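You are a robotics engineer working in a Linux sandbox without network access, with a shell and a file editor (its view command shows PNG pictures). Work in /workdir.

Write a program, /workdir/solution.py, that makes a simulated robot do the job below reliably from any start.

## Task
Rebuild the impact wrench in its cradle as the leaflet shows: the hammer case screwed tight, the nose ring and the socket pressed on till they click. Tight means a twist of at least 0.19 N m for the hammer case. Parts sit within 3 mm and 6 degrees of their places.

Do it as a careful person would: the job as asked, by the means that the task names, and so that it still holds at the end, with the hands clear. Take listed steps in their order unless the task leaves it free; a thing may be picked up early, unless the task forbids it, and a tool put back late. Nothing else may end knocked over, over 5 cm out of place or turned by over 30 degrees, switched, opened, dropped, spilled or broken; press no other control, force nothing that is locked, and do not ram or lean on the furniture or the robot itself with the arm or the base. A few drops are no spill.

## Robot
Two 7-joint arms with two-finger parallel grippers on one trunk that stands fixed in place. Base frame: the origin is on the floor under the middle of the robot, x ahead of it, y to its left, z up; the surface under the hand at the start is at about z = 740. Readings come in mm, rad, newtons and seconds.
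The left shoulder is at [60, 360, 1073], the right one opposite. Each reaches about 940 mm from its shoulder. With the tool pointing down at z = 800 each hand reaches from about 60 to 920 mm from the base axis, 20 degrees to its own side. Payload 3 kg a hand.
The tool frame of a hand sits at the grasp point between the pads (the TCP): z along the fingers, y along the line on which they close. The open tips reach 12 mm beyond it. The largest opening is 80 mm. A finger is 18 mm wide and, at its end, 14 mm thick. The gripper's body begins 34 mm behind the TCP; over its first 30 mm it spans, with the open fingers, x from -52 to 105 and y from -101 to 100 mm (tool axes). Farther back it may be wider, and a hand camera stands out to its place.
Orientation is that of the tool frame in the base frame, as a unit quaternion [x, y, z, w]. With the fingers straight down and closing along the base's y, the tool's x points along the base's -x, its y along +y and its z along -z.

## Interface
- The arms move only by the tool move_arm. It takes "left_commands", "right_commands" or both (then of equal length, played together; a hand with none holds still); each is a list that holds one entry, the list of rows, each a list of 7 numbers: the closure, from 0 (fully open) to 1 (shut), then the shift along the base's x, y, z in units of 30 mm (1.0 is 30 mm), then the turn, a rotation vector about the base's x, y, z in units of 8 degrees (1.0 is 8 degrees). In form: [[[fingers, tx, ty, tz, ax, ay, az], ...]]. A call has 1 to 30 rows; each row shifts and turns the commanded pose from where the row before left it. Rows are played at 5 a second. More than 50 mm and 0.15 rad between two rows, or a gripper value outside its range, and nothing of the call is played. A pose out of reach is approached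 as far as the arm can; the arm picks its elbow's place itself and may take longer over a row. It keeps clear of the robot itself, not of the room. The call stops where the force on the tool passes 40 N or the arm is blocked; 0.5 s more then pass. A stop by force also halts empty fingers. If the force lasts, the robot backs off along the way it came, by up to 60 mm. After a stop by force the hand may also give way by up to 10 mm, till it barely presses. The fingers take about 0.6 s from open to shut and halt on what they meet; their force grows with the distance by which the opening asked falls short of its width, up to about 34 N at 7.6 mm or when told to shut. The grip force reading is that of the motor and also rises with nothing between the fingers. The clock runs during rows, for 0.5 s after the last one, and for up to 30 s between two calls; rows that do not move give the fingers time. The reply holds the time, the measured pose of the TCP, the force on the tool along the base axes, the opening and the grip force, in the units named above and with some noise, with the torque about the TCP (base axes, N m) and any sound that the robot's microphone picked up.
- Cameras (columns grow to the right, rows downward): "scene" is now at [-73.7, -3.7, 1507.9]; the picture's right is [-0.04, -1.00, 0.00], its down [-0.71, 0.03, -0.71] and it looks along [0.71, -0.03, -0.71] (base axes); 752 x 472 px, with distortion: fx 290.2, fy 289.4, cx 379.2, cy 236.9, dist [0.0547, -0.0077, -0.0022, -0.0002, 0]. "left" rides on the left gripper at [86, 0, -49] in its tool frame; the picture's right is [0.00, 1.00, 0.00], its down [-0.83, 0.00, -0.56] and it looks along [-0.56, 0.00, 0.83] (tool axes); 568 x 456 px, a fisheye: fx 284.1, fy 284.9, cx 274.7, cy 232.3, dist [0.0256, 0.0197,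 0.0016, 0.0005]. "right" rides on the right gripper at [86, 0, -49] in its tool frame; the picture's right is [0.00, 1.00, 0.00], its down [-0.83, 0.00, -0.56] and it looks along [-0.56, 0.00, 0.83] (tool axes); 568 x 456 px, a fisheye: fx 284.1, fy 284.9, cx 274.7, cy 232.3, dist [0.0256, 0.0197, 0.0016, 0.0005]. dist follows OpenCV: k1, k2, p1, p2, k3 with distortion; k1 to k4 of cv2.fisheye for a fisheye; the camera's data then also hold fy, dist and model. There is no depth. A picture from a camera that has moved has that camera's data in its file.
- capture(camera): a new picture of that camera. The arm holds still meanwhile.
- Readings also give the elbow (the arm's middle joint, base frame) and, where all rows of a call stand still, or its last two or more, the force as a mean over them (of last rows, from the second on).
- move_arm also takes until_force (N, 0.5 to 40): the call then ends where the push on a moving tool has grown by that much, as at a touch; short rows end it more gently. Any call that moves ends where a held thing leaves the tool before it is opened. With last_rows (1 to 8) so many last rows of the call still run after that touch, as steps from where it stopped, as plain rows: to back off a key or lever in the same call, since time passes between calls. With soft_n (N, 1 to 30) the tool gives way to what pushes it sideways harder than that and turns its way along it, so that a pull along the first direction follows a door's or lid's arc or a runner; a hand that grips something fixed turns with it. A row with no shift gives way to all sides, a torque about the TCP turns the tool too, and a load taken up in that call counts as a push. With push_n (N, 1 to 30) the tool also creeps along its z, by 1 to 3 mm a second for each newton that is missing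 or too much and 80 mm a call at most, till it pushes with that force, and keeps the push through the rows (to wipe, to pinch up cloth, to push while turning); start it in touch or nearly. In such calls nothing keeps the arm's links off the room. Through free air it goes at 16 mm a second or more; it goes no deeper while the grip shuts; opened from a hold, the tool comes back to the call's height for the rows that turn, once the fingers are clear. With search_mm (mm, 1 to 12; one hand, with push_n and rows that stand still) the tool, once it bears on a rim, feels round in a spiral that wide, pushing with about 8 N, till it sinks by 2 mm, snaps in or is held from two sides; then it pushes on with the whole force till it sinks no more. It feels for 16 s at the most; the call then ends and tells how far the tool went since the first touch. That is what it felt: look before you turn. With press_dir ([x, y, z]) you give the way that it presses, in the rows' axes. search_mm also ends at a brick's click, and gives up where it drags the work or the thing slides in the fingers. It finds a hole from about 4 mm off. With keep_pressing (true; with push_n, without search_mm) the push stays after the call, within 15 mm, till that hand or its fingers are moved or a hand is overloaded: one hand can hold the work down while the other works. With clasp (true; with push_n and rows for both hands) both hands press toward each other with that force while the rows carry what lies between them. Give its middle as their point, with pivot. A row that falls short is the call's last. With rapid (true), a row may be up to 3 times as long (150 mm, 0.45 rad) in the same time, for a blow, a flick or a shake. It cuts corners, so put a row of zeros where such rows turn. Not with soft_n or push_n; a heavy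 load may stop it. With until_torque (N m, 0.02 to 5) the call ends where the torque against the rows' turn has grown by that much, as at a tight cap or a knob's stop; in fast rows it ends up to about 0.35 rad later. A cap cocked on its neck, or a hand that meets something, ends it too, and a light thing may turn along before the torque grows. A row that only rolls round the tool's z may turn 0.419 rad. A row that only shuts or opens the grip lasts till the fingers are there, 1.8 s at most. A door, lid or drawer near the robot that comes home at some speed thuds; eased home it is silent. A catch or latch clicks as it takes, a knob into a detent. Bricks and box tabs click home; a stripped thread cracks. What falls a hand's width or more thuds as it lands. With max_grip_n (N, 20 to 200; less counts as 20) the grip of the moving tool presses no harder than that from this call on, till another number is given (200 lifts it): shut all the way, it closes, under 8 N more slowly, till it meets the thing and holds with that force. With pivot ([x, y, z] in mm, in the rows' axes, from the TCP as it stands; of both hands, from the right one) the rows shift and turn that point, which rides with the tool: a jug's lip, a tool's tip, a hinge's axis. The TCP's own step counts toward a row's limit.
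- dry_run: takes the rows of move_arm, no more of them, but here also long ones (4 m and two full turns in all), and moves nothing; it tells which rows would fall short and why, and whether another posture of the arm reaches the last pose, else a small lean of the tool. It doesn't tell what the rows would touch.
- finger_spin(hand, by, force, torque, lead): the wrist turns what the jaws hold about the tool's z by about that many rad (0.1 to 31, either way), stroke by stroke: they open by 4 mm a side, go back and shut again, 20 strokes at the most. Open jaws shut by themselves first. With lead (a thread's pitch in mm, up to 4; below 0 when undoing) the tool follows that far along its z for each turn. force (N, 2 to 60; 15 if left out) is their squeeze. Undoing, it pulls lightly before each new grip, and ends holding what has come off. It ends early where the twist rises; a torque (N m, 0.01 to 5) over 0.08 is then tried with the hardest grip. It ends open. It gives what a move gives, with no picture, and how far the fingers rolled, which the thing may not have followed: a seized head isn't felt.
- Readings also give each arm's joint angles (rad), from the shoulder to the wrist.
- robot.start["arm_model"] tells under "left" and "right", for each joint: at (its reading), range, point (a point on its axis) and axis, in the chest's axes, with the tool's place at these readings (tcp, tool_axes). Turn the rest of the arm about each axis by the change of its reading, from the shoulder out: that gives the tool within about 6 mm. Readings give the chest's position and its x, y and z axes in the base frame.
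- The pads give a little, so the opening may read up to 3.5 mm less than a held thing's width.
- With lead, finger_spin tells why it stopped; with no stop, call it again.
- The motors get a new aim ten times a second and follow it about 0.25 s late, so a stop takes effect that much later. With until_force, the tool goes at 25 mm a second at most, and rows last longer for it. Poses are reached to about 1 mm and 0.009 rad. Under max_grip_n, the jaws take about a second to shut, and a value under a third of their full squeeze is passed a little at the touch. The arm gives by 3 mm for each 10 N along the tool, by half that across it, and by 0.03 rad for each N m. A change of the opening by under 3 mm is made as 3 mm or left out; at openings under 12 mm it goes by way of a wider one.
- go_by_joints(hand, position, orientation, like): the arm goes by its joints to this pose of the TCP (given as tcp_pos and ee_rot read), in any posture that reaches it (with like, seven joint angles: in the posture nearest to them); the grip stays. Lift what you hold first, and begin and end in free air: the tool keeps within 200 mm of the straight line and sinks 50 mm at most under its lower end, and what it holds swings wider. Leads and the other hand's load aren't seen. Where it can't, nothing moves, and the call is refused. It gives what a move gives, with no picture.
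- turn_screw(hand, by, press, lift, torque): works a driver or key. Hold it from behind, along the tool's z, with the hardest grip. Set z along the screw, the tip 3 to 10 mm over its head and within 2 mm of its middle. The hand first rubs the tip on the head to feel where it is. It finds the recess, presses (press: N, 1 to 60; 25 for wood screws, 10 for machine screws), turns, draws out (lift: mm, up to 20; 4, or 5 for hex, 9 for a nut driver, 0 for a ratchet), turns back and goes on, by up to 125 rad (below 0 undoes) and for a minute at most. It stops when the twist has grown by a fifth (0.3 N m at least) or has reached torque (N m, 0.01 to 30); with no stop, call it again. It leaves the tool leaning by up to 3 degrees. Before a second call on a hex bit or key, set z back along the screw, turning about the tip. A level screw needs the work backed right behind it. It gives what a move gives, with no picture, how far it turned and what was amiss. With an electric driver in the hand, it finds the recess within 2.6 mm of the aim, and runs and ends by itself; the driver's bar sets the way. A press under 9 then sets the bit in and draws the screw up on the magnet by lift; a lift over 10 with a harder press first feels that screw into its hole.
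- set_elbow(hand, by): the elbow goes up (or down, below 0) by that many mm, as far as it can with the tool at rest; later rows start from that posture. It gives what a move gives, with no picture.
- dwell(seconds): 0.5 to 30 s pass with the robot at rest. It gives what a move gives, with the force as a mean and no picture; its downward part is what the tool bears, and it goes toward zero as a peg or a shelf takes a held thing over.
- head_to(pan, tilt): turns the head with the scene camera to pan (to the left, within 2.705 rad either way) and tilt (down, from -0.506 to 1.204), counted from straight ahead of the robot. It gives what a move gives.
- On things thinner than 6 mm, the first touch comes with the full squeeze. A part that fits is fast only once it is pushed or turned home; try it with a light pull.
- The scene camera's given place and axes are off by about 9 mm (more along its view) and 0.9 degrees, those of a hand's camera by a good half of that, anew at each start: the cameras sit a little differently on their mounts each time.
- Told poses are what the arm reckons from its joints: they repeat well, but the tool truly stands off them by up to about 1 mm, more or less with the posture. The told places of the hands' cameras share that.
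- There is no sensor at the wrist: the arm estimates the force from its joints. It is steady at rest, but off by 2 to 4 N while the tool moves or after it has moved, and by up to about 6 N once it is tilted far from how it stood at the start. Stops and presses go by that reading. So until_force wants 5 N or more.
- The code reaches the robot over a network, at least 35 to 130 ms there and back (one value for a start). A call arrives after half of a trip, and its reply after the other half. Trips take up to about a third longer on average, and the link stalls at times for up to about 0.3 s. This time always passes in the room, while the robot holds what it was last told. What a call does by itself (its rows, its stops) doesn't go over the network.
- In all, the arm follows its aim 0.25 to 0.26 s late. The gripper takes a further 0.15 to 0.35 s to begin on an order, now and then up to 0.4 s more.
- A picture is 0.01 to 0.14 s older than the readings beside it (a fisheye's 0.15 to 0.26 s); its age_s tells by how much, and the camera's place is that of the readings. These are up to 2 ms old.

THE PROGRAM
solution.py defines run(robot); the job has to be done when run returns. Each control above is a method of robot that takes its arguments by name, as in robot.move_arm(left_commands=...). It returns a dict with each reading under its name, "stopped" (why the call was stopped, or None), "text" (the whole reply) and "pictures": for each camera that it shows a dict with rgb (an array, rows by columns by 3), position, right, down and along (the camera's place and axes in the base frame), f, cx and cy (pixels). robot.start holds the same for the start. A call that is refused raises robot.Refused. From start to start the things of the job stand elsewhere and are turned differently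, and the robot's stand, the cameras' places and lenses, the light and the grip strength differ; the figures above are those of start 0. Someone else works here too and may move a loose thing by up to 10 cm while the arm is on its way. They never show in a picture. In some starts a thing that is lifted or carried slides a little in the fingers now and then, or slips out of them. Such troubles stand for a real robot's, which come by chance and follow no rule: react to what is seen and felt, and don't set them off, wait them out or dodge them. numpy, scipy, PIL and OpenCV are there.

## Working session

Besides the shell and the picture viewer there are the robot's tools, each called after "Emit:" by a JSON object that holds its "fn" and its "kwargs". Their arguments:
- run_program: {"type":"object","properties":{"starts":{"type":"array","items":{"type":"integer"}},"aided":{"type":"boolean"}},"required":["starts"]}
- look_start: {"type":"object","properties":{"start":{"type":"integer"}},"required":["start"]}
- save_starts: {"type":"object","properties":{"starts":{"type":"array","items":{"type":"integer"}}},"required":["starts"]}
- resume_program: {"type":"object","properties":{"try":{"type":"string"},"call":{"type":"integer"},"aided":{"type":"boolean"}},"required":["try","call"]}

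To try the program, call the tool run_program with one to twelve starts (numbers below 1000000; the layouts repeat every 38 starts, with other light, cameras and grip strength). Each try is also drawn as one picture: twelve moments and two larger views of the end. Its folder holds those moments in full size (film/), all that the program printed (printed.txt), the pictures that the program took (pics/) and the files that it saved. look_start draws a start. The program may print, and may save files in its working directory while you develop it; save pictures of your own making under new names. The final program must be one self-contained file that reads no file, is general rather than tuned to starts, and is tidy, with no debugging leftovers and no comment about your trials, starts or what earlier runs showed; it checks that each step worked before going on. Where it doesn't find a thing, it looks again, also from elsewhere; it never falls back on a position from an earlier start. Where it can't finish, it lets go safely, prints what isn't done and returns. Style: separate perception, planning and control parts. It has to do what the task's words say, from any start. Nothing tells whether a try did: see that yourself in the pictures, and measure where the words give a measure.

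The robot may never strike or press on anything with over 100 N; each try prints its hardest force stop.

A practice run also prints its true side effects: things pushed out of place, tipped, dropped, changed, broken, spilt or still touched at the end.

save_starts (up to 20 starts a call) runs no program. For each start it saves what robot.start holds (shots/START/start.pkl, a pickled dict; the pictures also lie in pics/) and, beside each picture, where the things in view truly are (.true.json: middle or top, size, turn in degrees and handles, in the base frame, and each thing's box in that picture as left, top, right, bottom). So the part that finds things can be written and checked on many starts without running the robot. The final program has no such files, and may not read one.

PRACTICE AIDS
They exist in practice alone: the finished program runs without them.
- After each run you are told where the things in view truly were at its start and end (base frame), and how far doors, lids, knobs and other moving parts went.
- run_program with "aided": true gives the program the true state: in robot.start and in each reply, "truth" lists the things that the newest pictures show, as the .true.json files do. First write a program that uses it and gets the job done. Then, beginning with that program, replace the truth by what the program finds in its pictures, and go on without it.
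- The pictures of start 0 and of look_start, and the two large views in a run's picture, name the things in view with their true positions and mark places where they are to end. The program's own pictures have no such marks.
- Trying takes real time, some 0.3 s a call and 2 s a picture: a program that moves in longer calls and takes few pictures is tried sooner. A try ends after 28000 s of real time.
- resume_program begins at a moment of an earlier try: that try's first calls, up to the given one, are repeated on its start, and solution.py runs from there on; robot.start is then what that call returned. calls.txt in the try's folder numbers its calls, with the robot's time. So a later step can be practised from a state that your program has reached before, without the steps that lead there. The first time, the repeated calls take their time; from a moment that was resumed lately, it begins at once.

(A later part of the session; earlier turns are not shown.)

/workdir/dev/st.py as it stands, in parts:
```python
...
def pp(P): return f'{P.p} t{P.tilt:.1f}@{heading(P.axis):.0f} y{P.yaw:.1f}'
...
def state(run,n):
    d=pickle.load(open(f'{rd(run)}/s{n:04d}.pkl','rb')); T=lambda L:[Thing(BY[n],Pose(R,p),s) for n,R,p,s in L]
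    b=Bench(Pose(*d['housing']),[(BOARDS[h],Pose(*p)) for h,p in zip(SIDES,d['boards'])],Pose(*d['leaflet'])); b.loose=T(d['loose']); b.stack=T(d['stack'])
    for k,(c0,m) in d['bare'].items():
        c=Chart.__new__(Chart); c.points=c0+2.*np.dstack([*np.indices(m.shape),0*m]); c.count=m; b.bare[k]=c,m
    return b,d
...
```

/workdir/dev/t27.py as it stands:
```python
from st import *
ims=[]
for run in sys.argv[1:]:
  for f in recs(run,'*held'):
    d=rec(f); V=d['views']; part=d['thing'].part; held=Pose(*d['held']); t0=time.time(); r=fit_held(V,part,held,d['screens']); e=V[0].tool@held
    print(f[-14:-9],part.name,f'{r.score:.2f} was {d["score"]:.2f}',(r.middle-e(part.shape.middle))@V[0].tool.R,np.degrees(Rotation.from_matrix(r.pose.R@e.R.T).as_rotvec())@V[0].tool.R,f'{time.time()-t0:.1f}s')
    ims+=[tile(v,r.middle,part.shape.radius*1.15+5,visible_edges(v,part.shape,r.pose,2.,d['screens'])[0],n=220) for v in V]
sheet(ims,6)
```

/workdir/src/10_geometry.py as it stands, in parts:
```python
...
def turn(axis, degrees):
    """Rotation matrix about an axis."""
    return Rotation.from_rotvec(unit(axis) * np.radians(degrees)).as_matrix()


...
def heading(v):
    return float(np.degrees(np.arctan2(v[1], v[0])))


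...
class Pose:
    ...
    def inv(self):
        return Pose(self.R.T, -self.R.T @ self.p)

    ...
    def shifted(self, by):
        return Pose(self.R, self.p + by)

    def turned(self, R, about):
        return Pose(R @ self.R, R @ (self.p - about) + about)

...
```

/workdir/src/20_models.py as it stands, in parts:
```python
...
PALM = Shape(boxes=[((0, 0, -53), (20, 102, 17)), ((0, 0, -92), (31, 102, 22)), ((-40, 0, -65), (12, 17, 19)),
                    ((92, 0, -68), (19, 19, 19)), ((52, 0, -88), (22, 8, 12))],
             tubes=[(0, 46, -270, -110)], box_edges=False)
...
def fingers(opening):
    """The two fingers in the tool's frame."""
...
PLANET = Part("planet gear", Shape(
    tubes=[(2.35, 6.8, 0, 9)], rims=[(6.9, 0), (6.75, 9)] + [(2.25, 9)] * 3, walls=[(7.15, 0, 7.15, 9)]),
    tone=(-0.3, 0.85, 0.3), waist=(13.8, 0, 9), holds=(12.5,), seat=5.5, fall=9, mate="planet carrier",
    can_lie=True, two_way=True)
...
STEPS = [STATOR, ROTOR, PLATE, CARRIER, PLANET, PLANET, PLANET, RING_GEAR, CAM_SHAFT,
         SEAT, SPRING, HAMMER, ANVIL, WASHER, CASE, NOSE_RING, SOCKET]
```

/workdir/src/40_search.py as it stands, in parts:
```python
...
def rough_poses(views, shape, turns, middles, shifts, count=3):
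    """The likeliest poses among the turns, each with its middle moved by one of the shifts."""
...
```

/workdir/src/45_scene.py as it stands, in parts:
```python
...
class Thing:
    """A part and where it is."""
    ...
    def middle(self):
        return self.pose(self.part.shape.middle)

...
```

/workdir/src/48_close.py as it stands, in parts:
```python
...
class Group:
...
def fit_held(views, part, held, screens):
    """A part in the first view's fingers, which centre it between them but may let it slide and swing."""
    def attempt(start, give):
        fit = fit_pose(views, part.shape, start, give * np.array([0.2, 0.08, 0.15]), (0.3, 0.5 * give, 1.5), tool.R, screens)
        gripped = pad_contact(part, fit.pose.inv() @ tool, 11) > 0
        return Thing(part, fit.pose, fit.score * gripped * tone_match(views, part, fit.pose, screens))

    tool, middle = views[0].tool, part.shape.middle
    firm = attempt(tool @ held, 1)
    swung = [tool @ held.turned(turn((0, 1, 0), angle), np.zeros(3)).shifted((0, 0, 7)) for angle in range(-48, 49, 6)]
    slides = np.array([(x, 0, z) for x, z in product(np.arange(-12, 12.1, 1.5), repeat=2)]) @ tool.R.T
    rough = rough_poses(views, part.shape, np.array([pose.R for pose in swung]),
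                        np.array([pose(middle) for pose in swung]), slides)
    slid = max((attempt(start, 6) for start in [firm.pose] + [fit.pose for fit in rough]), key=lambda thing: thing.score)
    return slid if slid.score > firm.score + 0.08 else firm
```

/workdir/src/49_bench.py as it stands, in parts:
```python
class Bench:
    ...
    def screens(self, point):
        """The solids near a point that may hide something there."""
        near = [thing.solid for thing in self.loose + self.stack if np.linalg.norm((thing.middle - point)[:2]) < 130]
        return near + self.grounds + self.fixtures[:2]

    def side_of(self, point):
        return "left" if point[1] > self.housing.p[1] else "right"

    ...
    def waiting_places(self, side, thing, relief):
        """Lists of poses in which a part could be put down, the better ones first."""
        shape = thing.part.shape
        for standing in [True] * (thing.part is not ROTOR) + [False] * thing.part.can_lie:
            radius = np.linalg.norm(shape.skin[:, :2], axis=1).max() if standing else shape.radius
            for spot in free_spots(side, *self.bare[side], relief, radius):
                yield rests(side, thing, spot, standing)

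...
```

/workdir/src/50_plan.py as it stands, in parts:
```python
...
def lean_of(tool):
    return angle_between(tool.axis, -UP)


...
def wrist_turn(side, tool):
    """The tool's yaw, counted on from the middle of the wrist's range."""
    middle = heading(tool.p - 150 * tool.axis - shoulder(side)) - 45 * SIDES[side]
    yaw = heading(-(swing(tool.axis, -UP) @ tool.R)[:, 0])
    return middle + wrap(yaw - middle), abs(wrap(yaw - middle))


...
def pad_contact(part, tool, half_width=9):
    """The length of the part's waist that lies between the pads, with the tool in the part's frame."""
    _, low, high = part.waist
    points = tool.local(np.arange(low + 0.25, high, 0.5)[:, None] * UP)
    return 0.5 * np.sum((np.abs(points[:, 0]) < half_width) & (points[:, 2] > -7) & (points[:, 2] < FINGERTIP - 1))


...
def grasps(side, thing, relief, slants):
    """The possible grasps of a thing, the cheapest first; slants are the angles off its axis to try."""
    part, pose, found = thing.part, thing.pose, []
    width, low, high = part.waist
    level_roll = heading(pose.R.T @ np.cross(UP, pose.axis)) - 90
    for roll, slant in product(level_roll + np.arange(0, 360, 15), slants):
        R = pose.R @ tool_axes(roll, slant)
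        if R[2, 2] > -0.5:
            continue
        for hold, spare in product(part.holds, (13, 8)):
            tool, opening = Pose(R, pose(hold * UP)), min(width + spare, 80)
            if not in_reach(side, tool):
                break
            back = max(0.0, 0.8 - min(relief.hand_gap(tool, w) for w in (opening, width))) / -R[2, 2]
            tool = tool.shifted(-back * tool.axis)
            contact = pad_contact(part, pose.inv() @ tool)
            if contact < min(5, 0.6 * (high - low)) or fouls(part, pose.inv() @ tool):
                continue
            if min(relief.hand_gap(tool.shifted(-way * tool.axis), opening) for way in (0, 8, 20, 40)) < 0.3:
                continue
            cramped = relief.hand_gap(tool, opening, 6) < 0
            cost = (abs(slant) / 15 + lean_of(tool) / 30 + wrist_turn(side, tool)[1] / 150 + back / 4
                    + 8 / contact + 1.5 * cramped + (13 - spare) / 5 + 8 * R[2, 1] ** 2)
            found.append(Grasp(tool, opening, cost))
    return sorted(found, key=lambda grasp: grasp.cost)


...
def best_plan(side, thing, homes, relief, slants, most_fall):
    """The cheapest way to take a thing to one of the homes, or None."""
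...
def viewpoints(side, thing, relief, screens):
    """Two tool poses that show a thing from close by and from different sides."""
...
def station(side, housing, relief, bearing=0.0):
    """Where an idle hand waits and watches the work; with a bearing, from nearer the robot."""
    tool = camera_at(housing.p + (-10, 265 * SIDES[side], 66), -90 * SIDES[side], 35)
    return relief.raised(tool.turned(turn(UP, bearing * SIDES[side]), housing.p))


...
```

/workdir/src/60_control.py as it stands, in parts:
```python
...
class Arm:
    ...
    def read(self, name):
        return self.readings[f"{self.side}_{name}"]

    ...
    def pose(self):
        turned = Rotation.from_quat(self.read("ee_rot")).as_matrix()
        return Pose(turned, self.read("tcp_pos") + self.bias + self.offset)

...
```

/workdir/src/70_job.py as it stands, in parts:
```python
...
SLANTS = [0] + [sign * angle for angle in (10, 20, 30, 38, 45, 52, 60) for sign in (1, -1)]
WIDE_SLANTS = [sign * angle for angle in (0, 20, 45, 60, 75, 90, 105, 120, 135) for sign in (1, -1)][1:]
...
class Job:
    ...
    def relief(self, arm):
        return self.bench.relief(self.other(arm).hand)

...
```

View /workdir/pics/a.png

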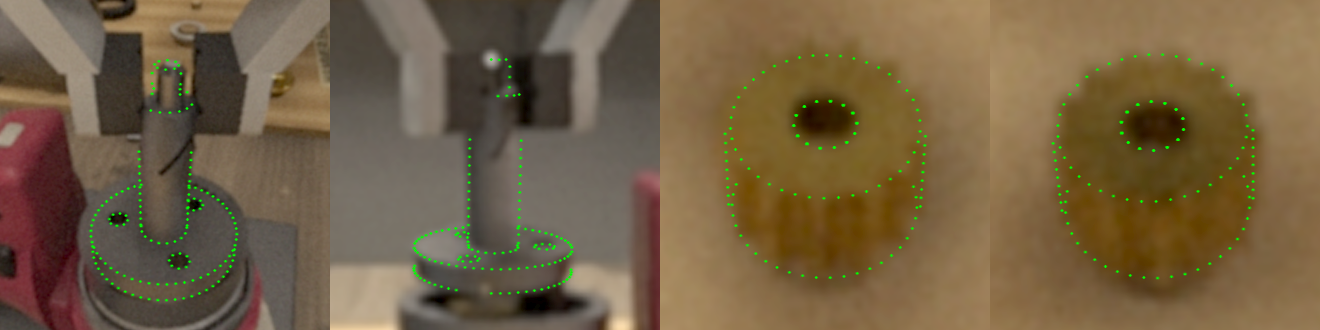

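```bash
cd /workdir; python3 - <<'E'
p='/workdir/src/20_models.py'; s=open(p).read()
s=s.replace("rims=[(6.9, 0), (6.75, 9)] + [(2.25, 9)] * 3, walls=[(7.15, 0, 7.15, 9)]","rims=[(7.1, 0), (7, 9)] + [(2.1, 9)] * 3, walls=[(7.3, 0, 7.3, 9)]").replace("waist=(13.8, 0, 9)","waist=(14.4, 0, 9)")
open(p,'w').write(s)
p='/workdir/src/48_close.py'; s=open(p).read()
a=s.index('    tool, middle = views[0].tool')
s=s[:a]+'''    def merit(thing):
        slide = thing.middle - firm.middle
        way = np.linalg.norm(thing.pose(part.shape.coarse_skin) - firm.pose(part.shape.coarse_skin), axis=1).max()
        return thing.score - min(0.02 * way, 0.08) - 0.04 * max(slide[2], 0)

    tool = views[0].tool
    firm = attempt(tool @ held, 1)
    swung = [tool @ held.turned(turn((0, 1, 0), angle), np.zeros(3)).shifted((0, 0, 8)) for angle in range(-48, 49, 6)]
    slides = np.array([(x, 0, z) for x, z in product(np.arange(-12, 12.1, 1.5), repeat=2)]) @ tool.R.T
    rough = rough_poses(views, part.shape, np.array([pose.R for pose in swung]),
                        np.array([pose(part.shape.middle) for pose in swung]), slides)
    return max([firm] + [attempt(start, 4) for start in [firm.pose] + [fit.pose for fit in rough]], key=merit)
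'''
open(p,'w').write(s)
p='/workdir/src/50_plan.py'; s=open(p).read()
s=s.replace("cost = (abs(slant) / 15 + lean_of(tool) / 30","cost = (abs(slant) / 15 + max(slant, 0) / (2 * width) + lean_of(tool) / 30")
open(p,'w').write(s)
E
python3 dev/t27.py 016 019 | cut -c1-90 | head -14
cat > dev/t31.py <<'E'
from st import *
for run in sys.argv[1:]:
    b,d=state(run if '_' in run else f'sim{run}_',0); print(run); t00=time.time()
    while len(b.stack)<17:
        part=STEPS[len(b.stack)]; th=next((t for t in b.loose if t.part is part),None)
        if th is None: b.stack.append(Thing(part,b.homes(part)[0])); continue
        b.loose.remove(th); side=b.side_of(th.middle); other='left' if side=='right' else 'right'
        W=station(other,b.housing,b.relief()); hand=[(fingers(80),W),(PALM,W)]
        if not viewpoints(side,th,b.relief(hand+[th.solid]),b.screens(th.middle)): print('   no viewpoints',part.name,th.middle)
        for hop in range(4):
            t0=time.time(); rel=b.relief(hand); p=best_plan(side,th,b.homes(part),rel,SLANTS,part.fall)
            if p:
                tool=p.setting.home@(p.grasp.tool.inv()@p.thing.pose).inv()
                if p.cost>9 or hop or os.environ.get('V'): print(f'   {part.name:14} {th.middle.round()} t{th.pose.tilt:.0f} cost {p.cost:.1f} lean {lean_of(p.grasp.tool):.0f}>{lean_of(tool):.0f} contact {pad_contact(part,p.thing.pose.inv()@p.grasp.tool)} fall {p.setting.fall:.1f} yaw {wrist_turn(side,p.grasp.tool)[0]:.0f}>{wrist_turn(side,tool)[0]:.0f} {time.time()-t0:.1f}s')
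                break
            for homes in b.waiting_places(side,th,b.relief([th.solid])):
                p=best_plan(side,th,homes,rel,WIDE_SLANTS,3)
                if p: break
            if not p: print('   STUCK',part.name,th.middle.round(),f't{th.pose.tilt:.0f}@{heading(th.pose.axis):.0f}'); break
            print(f'   hop {part.name} {th.middle.round()} t{th.pose.tilt:.0f}@{heading(th.pose.axis):.0f} lean {lean_of(p.grasp.tool):.0f} -> {pp(p.setting.home)} cost {p.cost:.1f} {time.time()-t0:.0f}s'); th=Thing(part,p.setting.home)
        b.stack.append(Thing(part,b.homes(part)[0]))
E
python3 dev/t31.py 0 3 5 7 > /tmp/a.txt 2>&1 & python3 dev/t31.py 2 4 6 8 2>&1; wait; cat /tmp/a.txt
```

```text
v0101 planet carrier 0.48 was 0.54 [ 0.14 -0.   -0.03] [ 0.05  0.24 -0.33] 0.2s
v0121 planet gear 0.54 was 0.58 [-1.17 -0.05 -1.09] [-0.   -0.07 -0.  ] 0.1s
v0140 planet gear 0.58 was 0.52 [-0.33  0.04  0.02] [ 0.02 -0.67 -0.  ] 0.1s
v0159 planet gear 0.53 was 0.44 [-0.29  0.02 -0.07] [0.01 0.2  0.  ] 0.1s
v0178 ring gear 0.52 was 0.52 [ 0.15  0.05 -0.39] [ 0.05 -0.01 -0.  ] 0.2s
v0198 cam shaft 0.37 was 0.21 [ 6.5   0.67 13.96] [-0.31  7.15  1.74] 0.2s
v0085 rotor 0.48 was 0.44 [ 0.25 -0.13 -0.1 ] [ 0.05 -0.73  0.02] 0.2s
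v0103 bearing plate 0.70 was 0.68 [-0.5   0.04  0.12] [ 0.04 -0.63  0.  ] 0.2s
v0120 planet carrier 0.43 was 0.40 [-0.35 -0.04 -0.23] [-0.01 -0.3  -2.02] 0.1s
v0145 planet gear 0.52 was 0.40 [-0.76  0.1  -1.1 ] [ 0.02 -0.11 -0.15] 0.1s
v0148 planet gear 0.46 was 0.46 [-0.06  0.01  0.03] [ 0.02  0.57 -0.15] 0.1s
v0153 planet gear 0.33 was 0.35 [0.05 0.   0.04] [ 0.    0.02 -0.02] 0.1s
v0159 planet gear 0.27 was 0.30 [-0.04  0.05 -0.01] [ 0.01  0.59 -0.1 ] 0.1s
v0165 planet gear 0.22 was 0.22 [-0.33 -0.02  0.25] [-0.01  0.15  0.05] 0.1s
2
   hop rotor [874. 234. 751.] t91@-5 lean 29 -> [679.92 397.67 752.4 ] t90.0@136 y135.8 cost 12.9 0s
   rotor          [657. 420. 752.] t90 cost 5.4 lean 30>60 contact 13.5 fall 0.0 yaw -44>-210 0.2s
   hop anvil [ 677. -126.  750.] t96@108 lean 18 -> [ 676.08 -483.03  750.35] t90.0@-143 y-153.5 cost 15.5 0s
   anvil          [ 659. -496.  750.] t90 cost 8.7 lean 30>60 contact 14.0 fall 0.0 yaw 37>-79 0.1s
   STUCK hammer case [ 774. -125.  770.] t90@1
4
   hop hammer case [ 825. -172.  777.] t91@-56 lean 22 -> [ 690.87 -395.85  769.7 ] t90.0@-136 y-136.5 cost 6.3 1s
   hammer case    [ 657. -428.  770.] t90 cost 4.0 lean 30>60 contact 14.5 fall 0.0 yaw 44>210 0.2s
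6
   STUCK planet carrier [633. 221. 758.] t3@140
   socket         [ 810. -366.  763.] t92 cost 9.5 lean 35>60 contact 8.0 fall 0.0 yaw 57>45 0.1s
8
0
   hop hammer case [ 811. -187.  779.] t90@1 lean 15 -> [565.67 -64.53 769.7 ] t90.0@-103 y-103.1 cost 8.3 1s
   hammer case    [ 555. -110.  770.] t90 cost 4.0 lean 30>60 contact 14.5 fall 0.0 yaw 77>210 0.2s
3
   STUCK planet carrier [704.  50. 754.] t17@-87
   STUCK hammer case [ 748. -169.  783.] t103@10
5
   STUCK anvil [ 652. -129.  749.] t96@139
   hop hammer case [ 785. -171.  778.] t90@50 lean 0 -> [ 691.19 -493.95  769.7 ] t90.0@121 y121.2 cost 9.5 1s
   hammer case    [ 667. -454.  770.] t90 cost 3.8 lean 52>38 contact 13.0 fall 0.0 yaw 121>45 0.3s
7
   hop rotor [625. 113. 753.] t91@-94 lean 29 -> [679.92 397.67 752.4 ] t90.0@136 y135.7 cost 13.7 0s
   rotor          [657. 420. 752.] t90 cost 5.4 lean 30>60 contact 13.5 fall 0.0 yaw -44>-210 0.2s
   STUCK hammer case [ 893. -118.  769.] t91@-58
```

```bash
cd /workdir && wc -l src/*.py && cat src/00_head.py src/10_geometry.py src/20_models.py
```

```text
   12 src/00_head.py
  218 src/10_geometry.py
  156 src/20_models.py
  158 src/30_view.py
  137 src/35_calib.py
  159 src/40_search.py
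  180 src/45_scene.py
   79 src/48_close.py
   87 src/49_bench.py
  251 src/50_plan.py
  124 src/60_control.py
  281 src/70_job.py
 1842 total
"""Rebuilds the impact wrench in its cradle, step by step as its leaflet shows."""

from contextlib import suppress
from dataclasses import dataclass
from functools import cached_property, lru_cache
from itertools import combinations, product

import cv2
import numpy as np
from numpy.lib.stride_tricks import sliding_window_view
from scipy.optimize import least_squares
from scipy.spatial.transform import Rotation
# ======================================================================
# Geometry
# ======================================================================

UP = np.array([0.0, 0.0, 1.0])


def unit(v):
    v = np.asarray(v, float)
    return v / (np.linalg.norm(v, axis=-1, keepdims=True) + 1e-12)


def turn(axis, degrees):
    """Rotation matrix about an axis."""
    return Rotation.from_rotvec(unit(axis) * np.radians(degrees)).as_matrix()


def swing(a, b):
    """The shortest rotation that takes direction a to direction b."""
    axis = np.cross(a, b)
    if np.linalg.norm(axis) < 1e-9:
        axis = np.cross(a, [0.3, 0.9, 0.1])
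    return turn(axis, angle_between(a, b))


def angle_between(a, b):
    return float(np.degrees(np.arccos(np.clip(unit(a) @ unit(b), -1, 1))))


def heading(v):
    return float(np.degrees(np.arctan2(v[1], v[0])))


def level(degrees):
    """The level direction with this heading."""
    return np.array([np.cos(np.radians(degrees)), np.sin(np.radians(degrees)), 0.0])


def wrap(degrees, period=360.0):
    return (degrees + period / 2) % period - period / 2


class Pose:
    """A rigid placement: rotation matrix R and position p (mm)."""

    def __init__(self, R=None, p=(0, 0, 0)):
        self.R = np.eye(3) if R is None else np.asarray(R, float)
        self.p = np.array(p, float)

    def __matmul__(self, other):
        return Pose(self.R @ other.R, self.R @ other.p + self.p)

    def __call__(self, points):
        return np.asarray(points, float) @ self.R.T + self.p

    def inv(self):
        return Pose(self.R.T, -self.R.T @ self.p)

    def local(self, points):
        return (np.asarray(points, float) - self.p) @ self.R

    def shifted(self, by):
        return Pose(self.R, self.p + by)

    def turned(self, R, about):
        return Pose(R @ self.R, R @ (self.p - about) + about)

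    @property
    def axis(self):
        return self.R[:, 2]

    @property
    def tilt(self):
        return angle_between(self.axis, UP)

    @property
    def yaw(self):
        """The turn about the own axis, as it would be with the axis set upright."""
        return heading((swing(self.axis, UP) @ self.R)[:, 0])


class Shape:
    """A body made of tubes and boxes, with the edges that show in a picture.

    tubes: (inner radius, outer radius, bottom, top[, x, y]); boxes: (middle, half sizes);
    rims: circles (radius, height[, x, y]); walls: (radius, from, radius, to[, x, y]), the
    outline of a round side; lines: further straight edges; period: the turn about z (degrees)
    after which it looks the same, 0 if it is round.
    """

    def __init__(self, tubes=(), boxes=(), rims=(), walls=(), lines=(), box_edges=True, period=0):
        def padded(rows, n):
            return np.array([list(r) + [0] * (n - len(r)) for r in rows], float).reshape(-1, n)

        self.tubes, self.rims, self.walls = padded(tubes, 6), padded(rims, 4), padded(walls, 6)
        self.boxes = np.array(boxes, float).reshape(-1, 2, 3)
        self.lines = [np.array(line, float) for line in lines]
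        for middle, half in self.boxes if box_edges else ():
            for k, a, b in product(range(3), (-1, 1), (-1, 1)):
                ends = np.roll([[-1, a, b], [1, a, b]], k, axis=1)
                self.lines.append(middle + half * ends)
        self.period = period
        self._edges = {}

    def edges(self, step):
        """Points and tangents along all fixed edges, about step mm apart."""
        if step not in self._edges:
            points, tangents = [np.zeros((0, 3))], [np.zeros((0, 3))]
            for r, z, x, y in self.rims:
                n = max(8, int(2 * np.pi * r / step))
                a = (np.arange(n) + 0.5) * 2 * np.pi / n
                points.append(np.c_[x + r * np.cos(a), y + r * np.sin(a), np.full(n, z)])
                tangents.append(np.c_[-np.sin(a), np.cos(a), np.zeros(n)])
            for a, b in self.lines:
                n = max(1, int(np.linalg.norm(b - a) / step))
                points.append(a + (b - a) * ((np.arange(n) + 1) / (n + 1))[:, None])
                tangents.append(np.tile(unit(b - a), (n, 1)))
            self._edges[step] = np.vstack(points), np.vstack(tangents)
        return self._edges[step]

    def outline(self, eye, step):
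        """The edge points and tangents that are seen from eye (in the shape's own frame)."""
        points, tangents = ([e] for e in self.edges(step))
        for r0, z0, r1, z1, x, y in self.walls:
            away = np.hypot(eye[0] - x, eye[1] - y)
            cosine = (r0 + (r1 - r0) * (eye[2] - z0) / (z1 - z0)) / max(away, 1e-6)
            if abs(cosine) > 0.9:
                continue
            n = max(1, int((z1 - z0) / step))
            for side in (-1, 1):
                a = np.arctan2(eye[1] - y, eye[0] - x) + side * np.arccos(cosine)
                low = np.array([x + r0 * np.cos(a), y + r0 * np.sin(a), z0])
                high = np.array([x + r1 * np.cos(a), y + r1 * np.sin(a), z1])
                points.append(low + (high - low) * ((np.arange(n) + 0.5) / n)[:, None])
                tangents.append(np.tile(unit(high - low), (n, 1)))
        points, tangents = np.vstack(points), np.vstack(tangents)
        seen = ~self.hides(points, eye, -0.35)
        return points[seen], tangents[seen]

    def hides(self, points, eye, grow=0.0):
        """For each point: does the shape, grown by some mm, lie between it and the eye?"""
        ray = eye - points + 1e-7
        hidden = np.zeros(len(points), bool)
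        if len(self.tubes):
            r_in, r_out, z0, z1, x, y = self.tubes.T[:, :, None]
            ta, tb = (z0 - grow - points[:, 2]) / ray[:, 2], (z1 + grow - points[:, 2]) / ray[:, 2]
            px, py = points[:, 0] - x, points[:, 1] - y
            a = ray[:, 0] ** 2 + ray[:, 1] ** 2
            nearest = -(px * ray[:, 0] + py * ray[:, 1]) / a
            miss = px * px + py * py - nearest * nearest * a
            outer = np.sqrt(np.maximum((r_out + grow) ** 2 - miss, 0) / a)
            inner = np.sqrt(np.maximum(np.where(r_in > 0, (r_in - grow) ** 2, 0) - miss, 0) / a)
            first = np.maximum(np.maximum(np.minimum(ta, tb), nearest - outer), 0)
            last = np.minimum(np.minimum(np.maximum(ta, tb), nearest + outer), 1)
            in_wall = (first < nearest - inner) | (last > nearest + inner)
            hidden |= ((last > first) & in_wall).any(0)
        if len(self.boxes):
            middle, half = self.boxes[:, :1], self.boxes[:, 1:] + grow
            ta, tb = (middle - half - points) / ray, (middle + half - points) / ray
            first = np.maximum(np.minimum(ta, tb).max(-1), 0)
            hidden |= (np.minimum(np.maximum(ta, tb).min(-1), 1) > first).any(0)
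        return hidden

    def distance(self, points):
        """How far each point is outside the shape (below 0: inside)."""
        best = np.full(len(points), np.inf)
        if len(self.tubes):
            r_in, r_out, z0, z1, x, y = self.tubes.T[:, :, None]
            r = np.hypot(points[:, 0] - x, points[:, 1] - y)
            a = np.maximum(r - r_out, np.where(r_in > 0, r_in - r, -np.inf))
            b = np.maximum(points[:, 2] - z1, z0 - points[:, 2])
            outside = np.hypot(np.maximum(a, 0), np.maximum(b, 0))
            best = (outside + np.minimum(np.maximum(a, b), 0)).min(0)
        if len(self.boxes):
            q = np.abs(points - self.boxes[:, :1]) - self.boxes[:, 1:]
            outside = np.linalg.norm(np.maximum(q, 0), axis=-1)
            best = np.minimum(best, (outside + np.minimum(q.max(-1), 0)).min(0))
        return best

    def surface(self, step):
        """Points all over the shape, step mm apart at most."""
        def span(low, high):
            return np.linspace(low, high, 2 + int((high - low) / step))

        points = []
        for r_in, r_out, z0, z1, x, y in self.tubes:
            for r, z in [(r_out, z) for z in span(z0, z1)] + list(product(span(r_in, r_out)[:-1], (z0, z1))):
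                a = np.linspace(0, 2 * np.pi, 6 + int(2 * np.pi * r / step), endpoint=False)
                points.append(np.c_[x + r * np.cos(a), y + r * np.sin(a), np.full(len(a), z)])
        for middle, half in self.boxes:
            for k in range(3):
                sides = [(-h, h) if i == k else span(-h, h) for i, h in enumerate(half)]
                points.append(middle + np.stack(np.meshgrid(*sides), -1).reshape(-1, 3))
        return np.unique(np.vstack(points).round(3), axis=0)

    @cached_property
    def skin(self):
        return self.surface(4.0)

    @cached_property
    def coarse_skin(self):
        return self.surface(12.0)

    @cached_property
    def fine_skin(self):
        return self.surface(1.9)

    @cached_property
    def height(self):
        return float(self.skin[:, 2].max())

    @cached_property
    def middle(self):
        return (self.skin[:, 2].min() + self.height) / 2 * UP

    @cached_property
    def radius(self):
        return float(np.linalg.norm(self.skin - self.middle, axis=1).max())
# ======================================================================
# Models (mm and degrees; a part's z runs up its axis from its underside)
# ======================================================================

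TABLE = 740.0
BOARD_THICKNESS = 9.0
FINGERTIP = 12.0
NOMINAL_MOUNT = Pose(np.array([[0, 1, 0], unit([-0.8265, 0, -0.563]), unit([-0.563, 0, 0.8265])]).T, (86, 0, -49))

# The gripper's body, the box at its back, the camera and the wrist, in the tool's frame.
PALM = Shape(boxes=[((0, 0, -53), (20, 102, 17)), ((0, 0, -92), (31, 102, 22)), ((-40, 0, -65), (12, 17, 19)),
                    ((92, 0, -68), (19, 19, 19)), ((52, 0, -88), (22, 8, 12))],
             tubes=[(0, 46, -270, -110)], box_edges=False)


@lru_cache(maxsize=256)
def fingers(opening):
    """The two fingers in the tool's frame."""
    boxes = []
    for side in (-1, 1):
        boxes += [((0, side * (opening / 2 + 7), FINGERTIP - 9.5), (9, 7, 9.5)),
                  ((0, side * (opening / 2 + 14), -11), (10, 7, 4)),
                  ((0, side * (opening / 2 + 17), -25), (10.5, 10, 10))]
    return Shape(boxes=boxes, box_edges=False)


def board(pegs):
    """A parts board with its pegs (radius, top, x, y)."""
    corners = [(x, y, BOARD_THICKNESS) for x, y in ((125, 105), (-125, 105), (-125, -105), (125, -105))]
    return Shape(tubes=[(0, r, BOARD_THICKNESS, top, x, y) for r, top, x, y in pegs],
                 boxes=[((0, 0, BOARD_THICKNESS / 2), (125, 105, BOARD_THICKNESS / 2))],
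                 lines=zip(corners, corners[1:] + corners[:1]), box_edges=False)


BOARDS = {"left": board([(13, 17, 5, 60), (4.5, 22, 5, 60), (15, 18, 5, -2), (11, 18, -70, -12)]
                        + [(r, top, *p) for r, top in ((4.5, 13.5), (2, 20)) for p in ((76, 68), (86, 31), (76, -8))]),
          "right": board([(5.5, 17, -3, -63), (9, 17, -70, 5), (11, 16.5, -3, 3), (7.5, 22, -3, 3),
                          (11, 16.5, -70, 65), (5, 22, -70, 65)])}

# The housing and its cradle have their origin in the middle of the bore's rim, x along the handle.
HOUSING = Shape(tubes=[(25.4, 27.5, -9, 0), (23.7, 30.6, -56, -9), (31.2, 40.1, -66, -42)],
                boxes=[((43.5, 0, -2), (10.5, 17, 43))],
                rims=[(25.5, 0.2), (27.5, -0.5), (27.6, -8.5), (30.4, -9), (40.1, -42)],
                walls=[(27.6, -8, 27.6, -1), (30.8, -42, 30.8, -9)], box_edges=False)
HANDLE = Shape(boxes=[((66, 0, -15), (12, 17, 50)), ((105, 0, -30), (28, 22, 36)), ((150, 0, -10), (24, 32, 56)),
                      ((150, 0, -45), (22, 55, 22))], box_edges=False)
BASE_PLATE = Shape(boxes=[((73, 0, -69.5), (127, 77.5, 4.3))],
                   lines=[((-40, y, -65.2), (190, y, -65.2)) for y in (-77.5, 77.5)], box_edges=False)
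RIM_HEIGHT = 74.2
RED_FROM_BORE = 58.0

# The leaflet's stand has its origin on its foot line and x pointing up its face.
LEAFLET = Shape(boxes=[((100, 0, 0), (100, 450, 0.1))], box_edges=False)
LEAFLET_SLOPE = 60.0

PINS = [12.1 * level(a)[:2] for a in (0, 120, 240)]


def dog_edges(side):
    """The edges of one of the hammer's two wedge-shaped dogs."""
    corners = [side * np.array(c) for c in ((14, -3.6), (22.2, -6.6), (23, 0), (22.2, 6.6), (14, 3.6))]
    top = [((*a, 29), (*b, 29)) for a, b in zip(corners, corners[1:] + corners[:1])]
    return top + [((*c, 22), (*c, 29)) for c in corners if c[1]]


@dataclass(frozen=True, eq=False)
class Part:
    """A kind of part.

    tone: its colour against the table's (see tones); waist: width, bottom and top of the round
    stretch that the fingers take; holds: heights of the TCP on its axis; seat: the height of its
    underside over the housing's rim when home; fall: how far above that it may be let go;
    mate: the part that centres it; yaw: its turn in the housing; can_lie: whether it rests on its side; two_way: whether
    either end may be up.
    """
    name: str
    shape: Shape
    tone: tuple
    waist: tuple
    holds: tuple
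    seat: float
    fall: float = 6.0
    mate: str = None
    yaw: float = 0.0
    can_lie: bool = False
    two_way: bool = False


STATOR = Part("stator", Shape(
    tubes=[(19.4, 22.9, 0, 32), (13.2, 19.5, 2, 29)], rims=[(22.8, 0.3), (22.8, 31.7), (19.4, 31.9)],
    walls=[(22.85, 0, 22.85, 32)]),
    tone=(-0.95, 0.13, -0.02), waist=(45.8, 0, 32), holds=(35,), seat=-42.5, fall=26, can_lie=True, two_way=True)
ROTOR = Part("rotor", Shape(
    tubes=[(0, 3.5, 0, 8.5), (0, 12.4, 8.5, 35), (0, 4.9, 35, 64)],
    rims=[(12.2, 8.7), (12.45, 31), (12.4, 35), (5.2, 35), (4.75, 63.8), (3.4, 0)],
    walls=[(12.3, 8.5, 12.4, 35), (4.95, 35, 4.8, 64), (3.5, 0, 3.5, 8)]),
    tone=(-0.8, 0.25, 0.06), waist=(9.8, 35, 64), holds=(61, 58), seat=-47.5, fall=9, can_lie=True)
PLATE = Part("bearing plate", Shape(
    tubes=[(5.4, 24.2, 0, 11.4), (5.4, 23.7, 11, 12)], rims=[(24.2, 0), (23.7, 11.9), (9.45, 12), (5.4, 11.9)],
    walls=[(24.2, 0, 24.2, 11)]),
    tone=(0.3, -0.3, -0.03), waist=(48.4, 0, 11.5), holds=(16,), seat=-10.5, fall=9.5, mate="rotor")
CARRIER = Part("planet carrier", Shape(
    tubes=[(5.6, 19, 0, 4)] + [(0, 1.95, 4, 18.5, *p) for p in PINS],
    rims=[(18.95, 0.3), (19, 3.9), (5.6, 4), (5.5, 0.3)] + [(1.7, 18.3, *p) for p in PINS],
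    walls=[(1.95, 4, 1.95, 18, *p) for p in PINS], period=120),
    tone=(-1.2, -0.25, -0.05), waist=(38, 0, 4), holds=(10,), seat=1.5, mate="rotor")
PLANET = Part("planet gear", Shape(
    tubes=[(2.35, 6.8, 0, 9)], rims=[(7.1, 0), (7, 9)] + [(2.1, 9)] * 3, walls=[(7.3, 0, 7.3, 9)]),
    tone=(-0.3, 0.85, 0.3), waist=(14.4, 0, 9), holds=(12.5,), seat=5.5, fall=9, mate="planet carrier",
    can_lie=True, two_way=True)
RING_GEAR = Part("ring gear", Shape(
    tubes=[(19.9, 24.3, 0, 14)], rims=[(24.25, 0.2), (24.3, 13.8), (19.9, 13.9), (20, 0.3)],
    walls=[(24.25, 0, 24.25, 14)]),
    tone=(-0.38, -0.05, -0.02), waist=(48.6, 0, 14), holds=(14,), seat=1.5, mate="planet carrier", two_way=True)
CAM_SHAFT = Part("cam shaft", Shape(
    tubes=[(0, 18.5, 0, 5.5), (0, 5.9, 5, 42), (0, 2.9, 42, 49), (0, 2.4, 49, 50)],
    rims=[(18.5, 0), (18.5, 5.5), (5.85, 5.5), (5.75, 41.9), (2.4, 49.6)] + [(2.4, 5.5, *p) for p in PINS],
    walls=[(5.9, 5.5, 5.9, 42), (2.9, 42, 2.9, 49)], period=120),
    tone=(-0.25, -0.24, -0.03), waist=(11.8, 6, 42), holds=(31,), seat=14.5, fall=1.5, mate="planet carrier",
    can_lie=True)
SEAT = Part("spring seat", Shape(
    tubes=[(6.5, 15.9, 0, 3), (6.5, 8.7, 3, 8)], rims=[(15.8, 0.3), (15.85, 2.9), (8.8, 3.3), (8.5, 7.7), (6.5, 7.8)],
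    walls=[(8.7, 3, 8.7, 8)]),
    tone=(0.0, 0.78, 0.3), waist=(31.8, 0, 3), holds=(7,), seat=20, fall=16, mate="cam shaft")
SPRING = Part("spring", Shape(
    tubes=[(10.1, 13.6, 1, 21)], rims=[(13.5, 1.2), (13.5, 20.8), (10.1, 20.9), (10, 1.5)], walls=[(13.9, 2, 13.9, 20)]),
    tone=(-0.5, -1.23, -0.1), waist=(27.6, 1, 21), holds=(16,), seat=23, mate="cam shaft", can_lie=True, two_way=True)
HAMMER = Part("hammer", Shape(
    tubes=[(6.5, 23.3, 0, 22)], boxes=[((s * 18.3, 0, 25.5), (4.2, 4.5, 3.5)) for s in (-1, 1)],
    rims=[(23.2, 0.3), (23.3, 22), (6.55, 22)], walls=[(23.25, 0, 23.25, 22)],
    lines=dog_edges(1) + dog_edges(-1), box_edges=False, period=180),
    tone=(-1.15, -0.26, -0.04), waist=(46.6, 0, 22), holds=(18,), seat=34, mate="cam shaft", yaw=90, can_lie=True)
ANVIL = Part("anvil", Shape(
    tubes=[(0, 10.4, 0, 7), (0, 8.8, 7, 30.3)],
    boxes=[((0, s * 15.4, 3.5), (3.5, 5.5, 3.5)) for s in (-1, 1)] + [((0, 0, 36.6), (6.2, 6.2, 6.3))],
    rims=[(10.35, 0.3), (10.35, 7), (8.6, 30.3)], walls=[(8.9, 7, 8.9, 30), (10.35, 0, 10.35, 7)], period=180),
    tone=(-0.35, -0.05, 0.0), waist=(17.6, 7, 30), holds=(23,), seat=56, fall=3, mate="cam shaft", yaw=90, can_lie=True)
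WASHER = Part("thrust washer", Shape(
    tubes=[(9.6, 14.9, 0.3, 3)], rims=[(14.8, 0.6), (14.85, 3), (9.6, 2.8)]),
    tone=(0.7, -0.2, 0.0), waist=(29.8, 0, 3), holds=(7,), seat=63, fall=14, mate="anvil", two_way=True)
CASE = Part("hammer case", Shape(
    tubes=[(28.1, 29.7, 0, 10), (25.2, 29.5, 10, 45), (25.2, 28.4, 45, 76), (10, 23.4, 76, 84), (10, 17.1, 84, 93.4)],
    rims=[(29.5, 0), (28.3, 76), (17.1, 93.2), (10, 93.4)],
    walls=[(29.95, 1, 29.9, 20), (29.75, 20, 29.4, 45), (29.4, 45, 28.5, 75), (17.1, 84, 17.1, 93)]),
    tone=(-0.36, -0.21, -0.03), waist=(58, 10, 76), holds=(72, 77), seat=-9, fall=9, can_lie=True)
NOSE_RING = Part("nose ring", Shape(
    tubes=[(17, 24.6, 1, 9.5), (18, 23, 0, 11)], rims=[(24.6, 1.2), (24.6, 9.3), (17, 9.5), (16.9, 1.2)],
    walls=[(24.85, 1, 24.85, 10)]),
    tone=(-1.03, -0.18, -0.02), waist=(49.4, 1, 10), holds=(12,), seat=75, mate="hammer case", two_way=True)
SOCKET = Part("socket", Shape(
    tubes=[(7, 13.4, 0, 15), (10, 13.4, 15, 38)], rims=[(13.25, 0.2), (13.25, 37.8)], walls=[(13.45, 0, 13.45, 38)]),
    tone=(-1.2, -0.25, -0.04), waist=(26.9, 0, 38), holds=(26,), seat=86, mate="anvil", can_lie=True)

# The leaflet's order.
STEPS = [STATOR, ROTOR, PLATE, CARRIER, PLANET, PLANET, PLANET, RING_GEAR, CAM_SHAFT,
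         SEAT, SPRING, HAMMER, ANVIL, WASHER, CASE, NOSE_RING, SOCKET]
```

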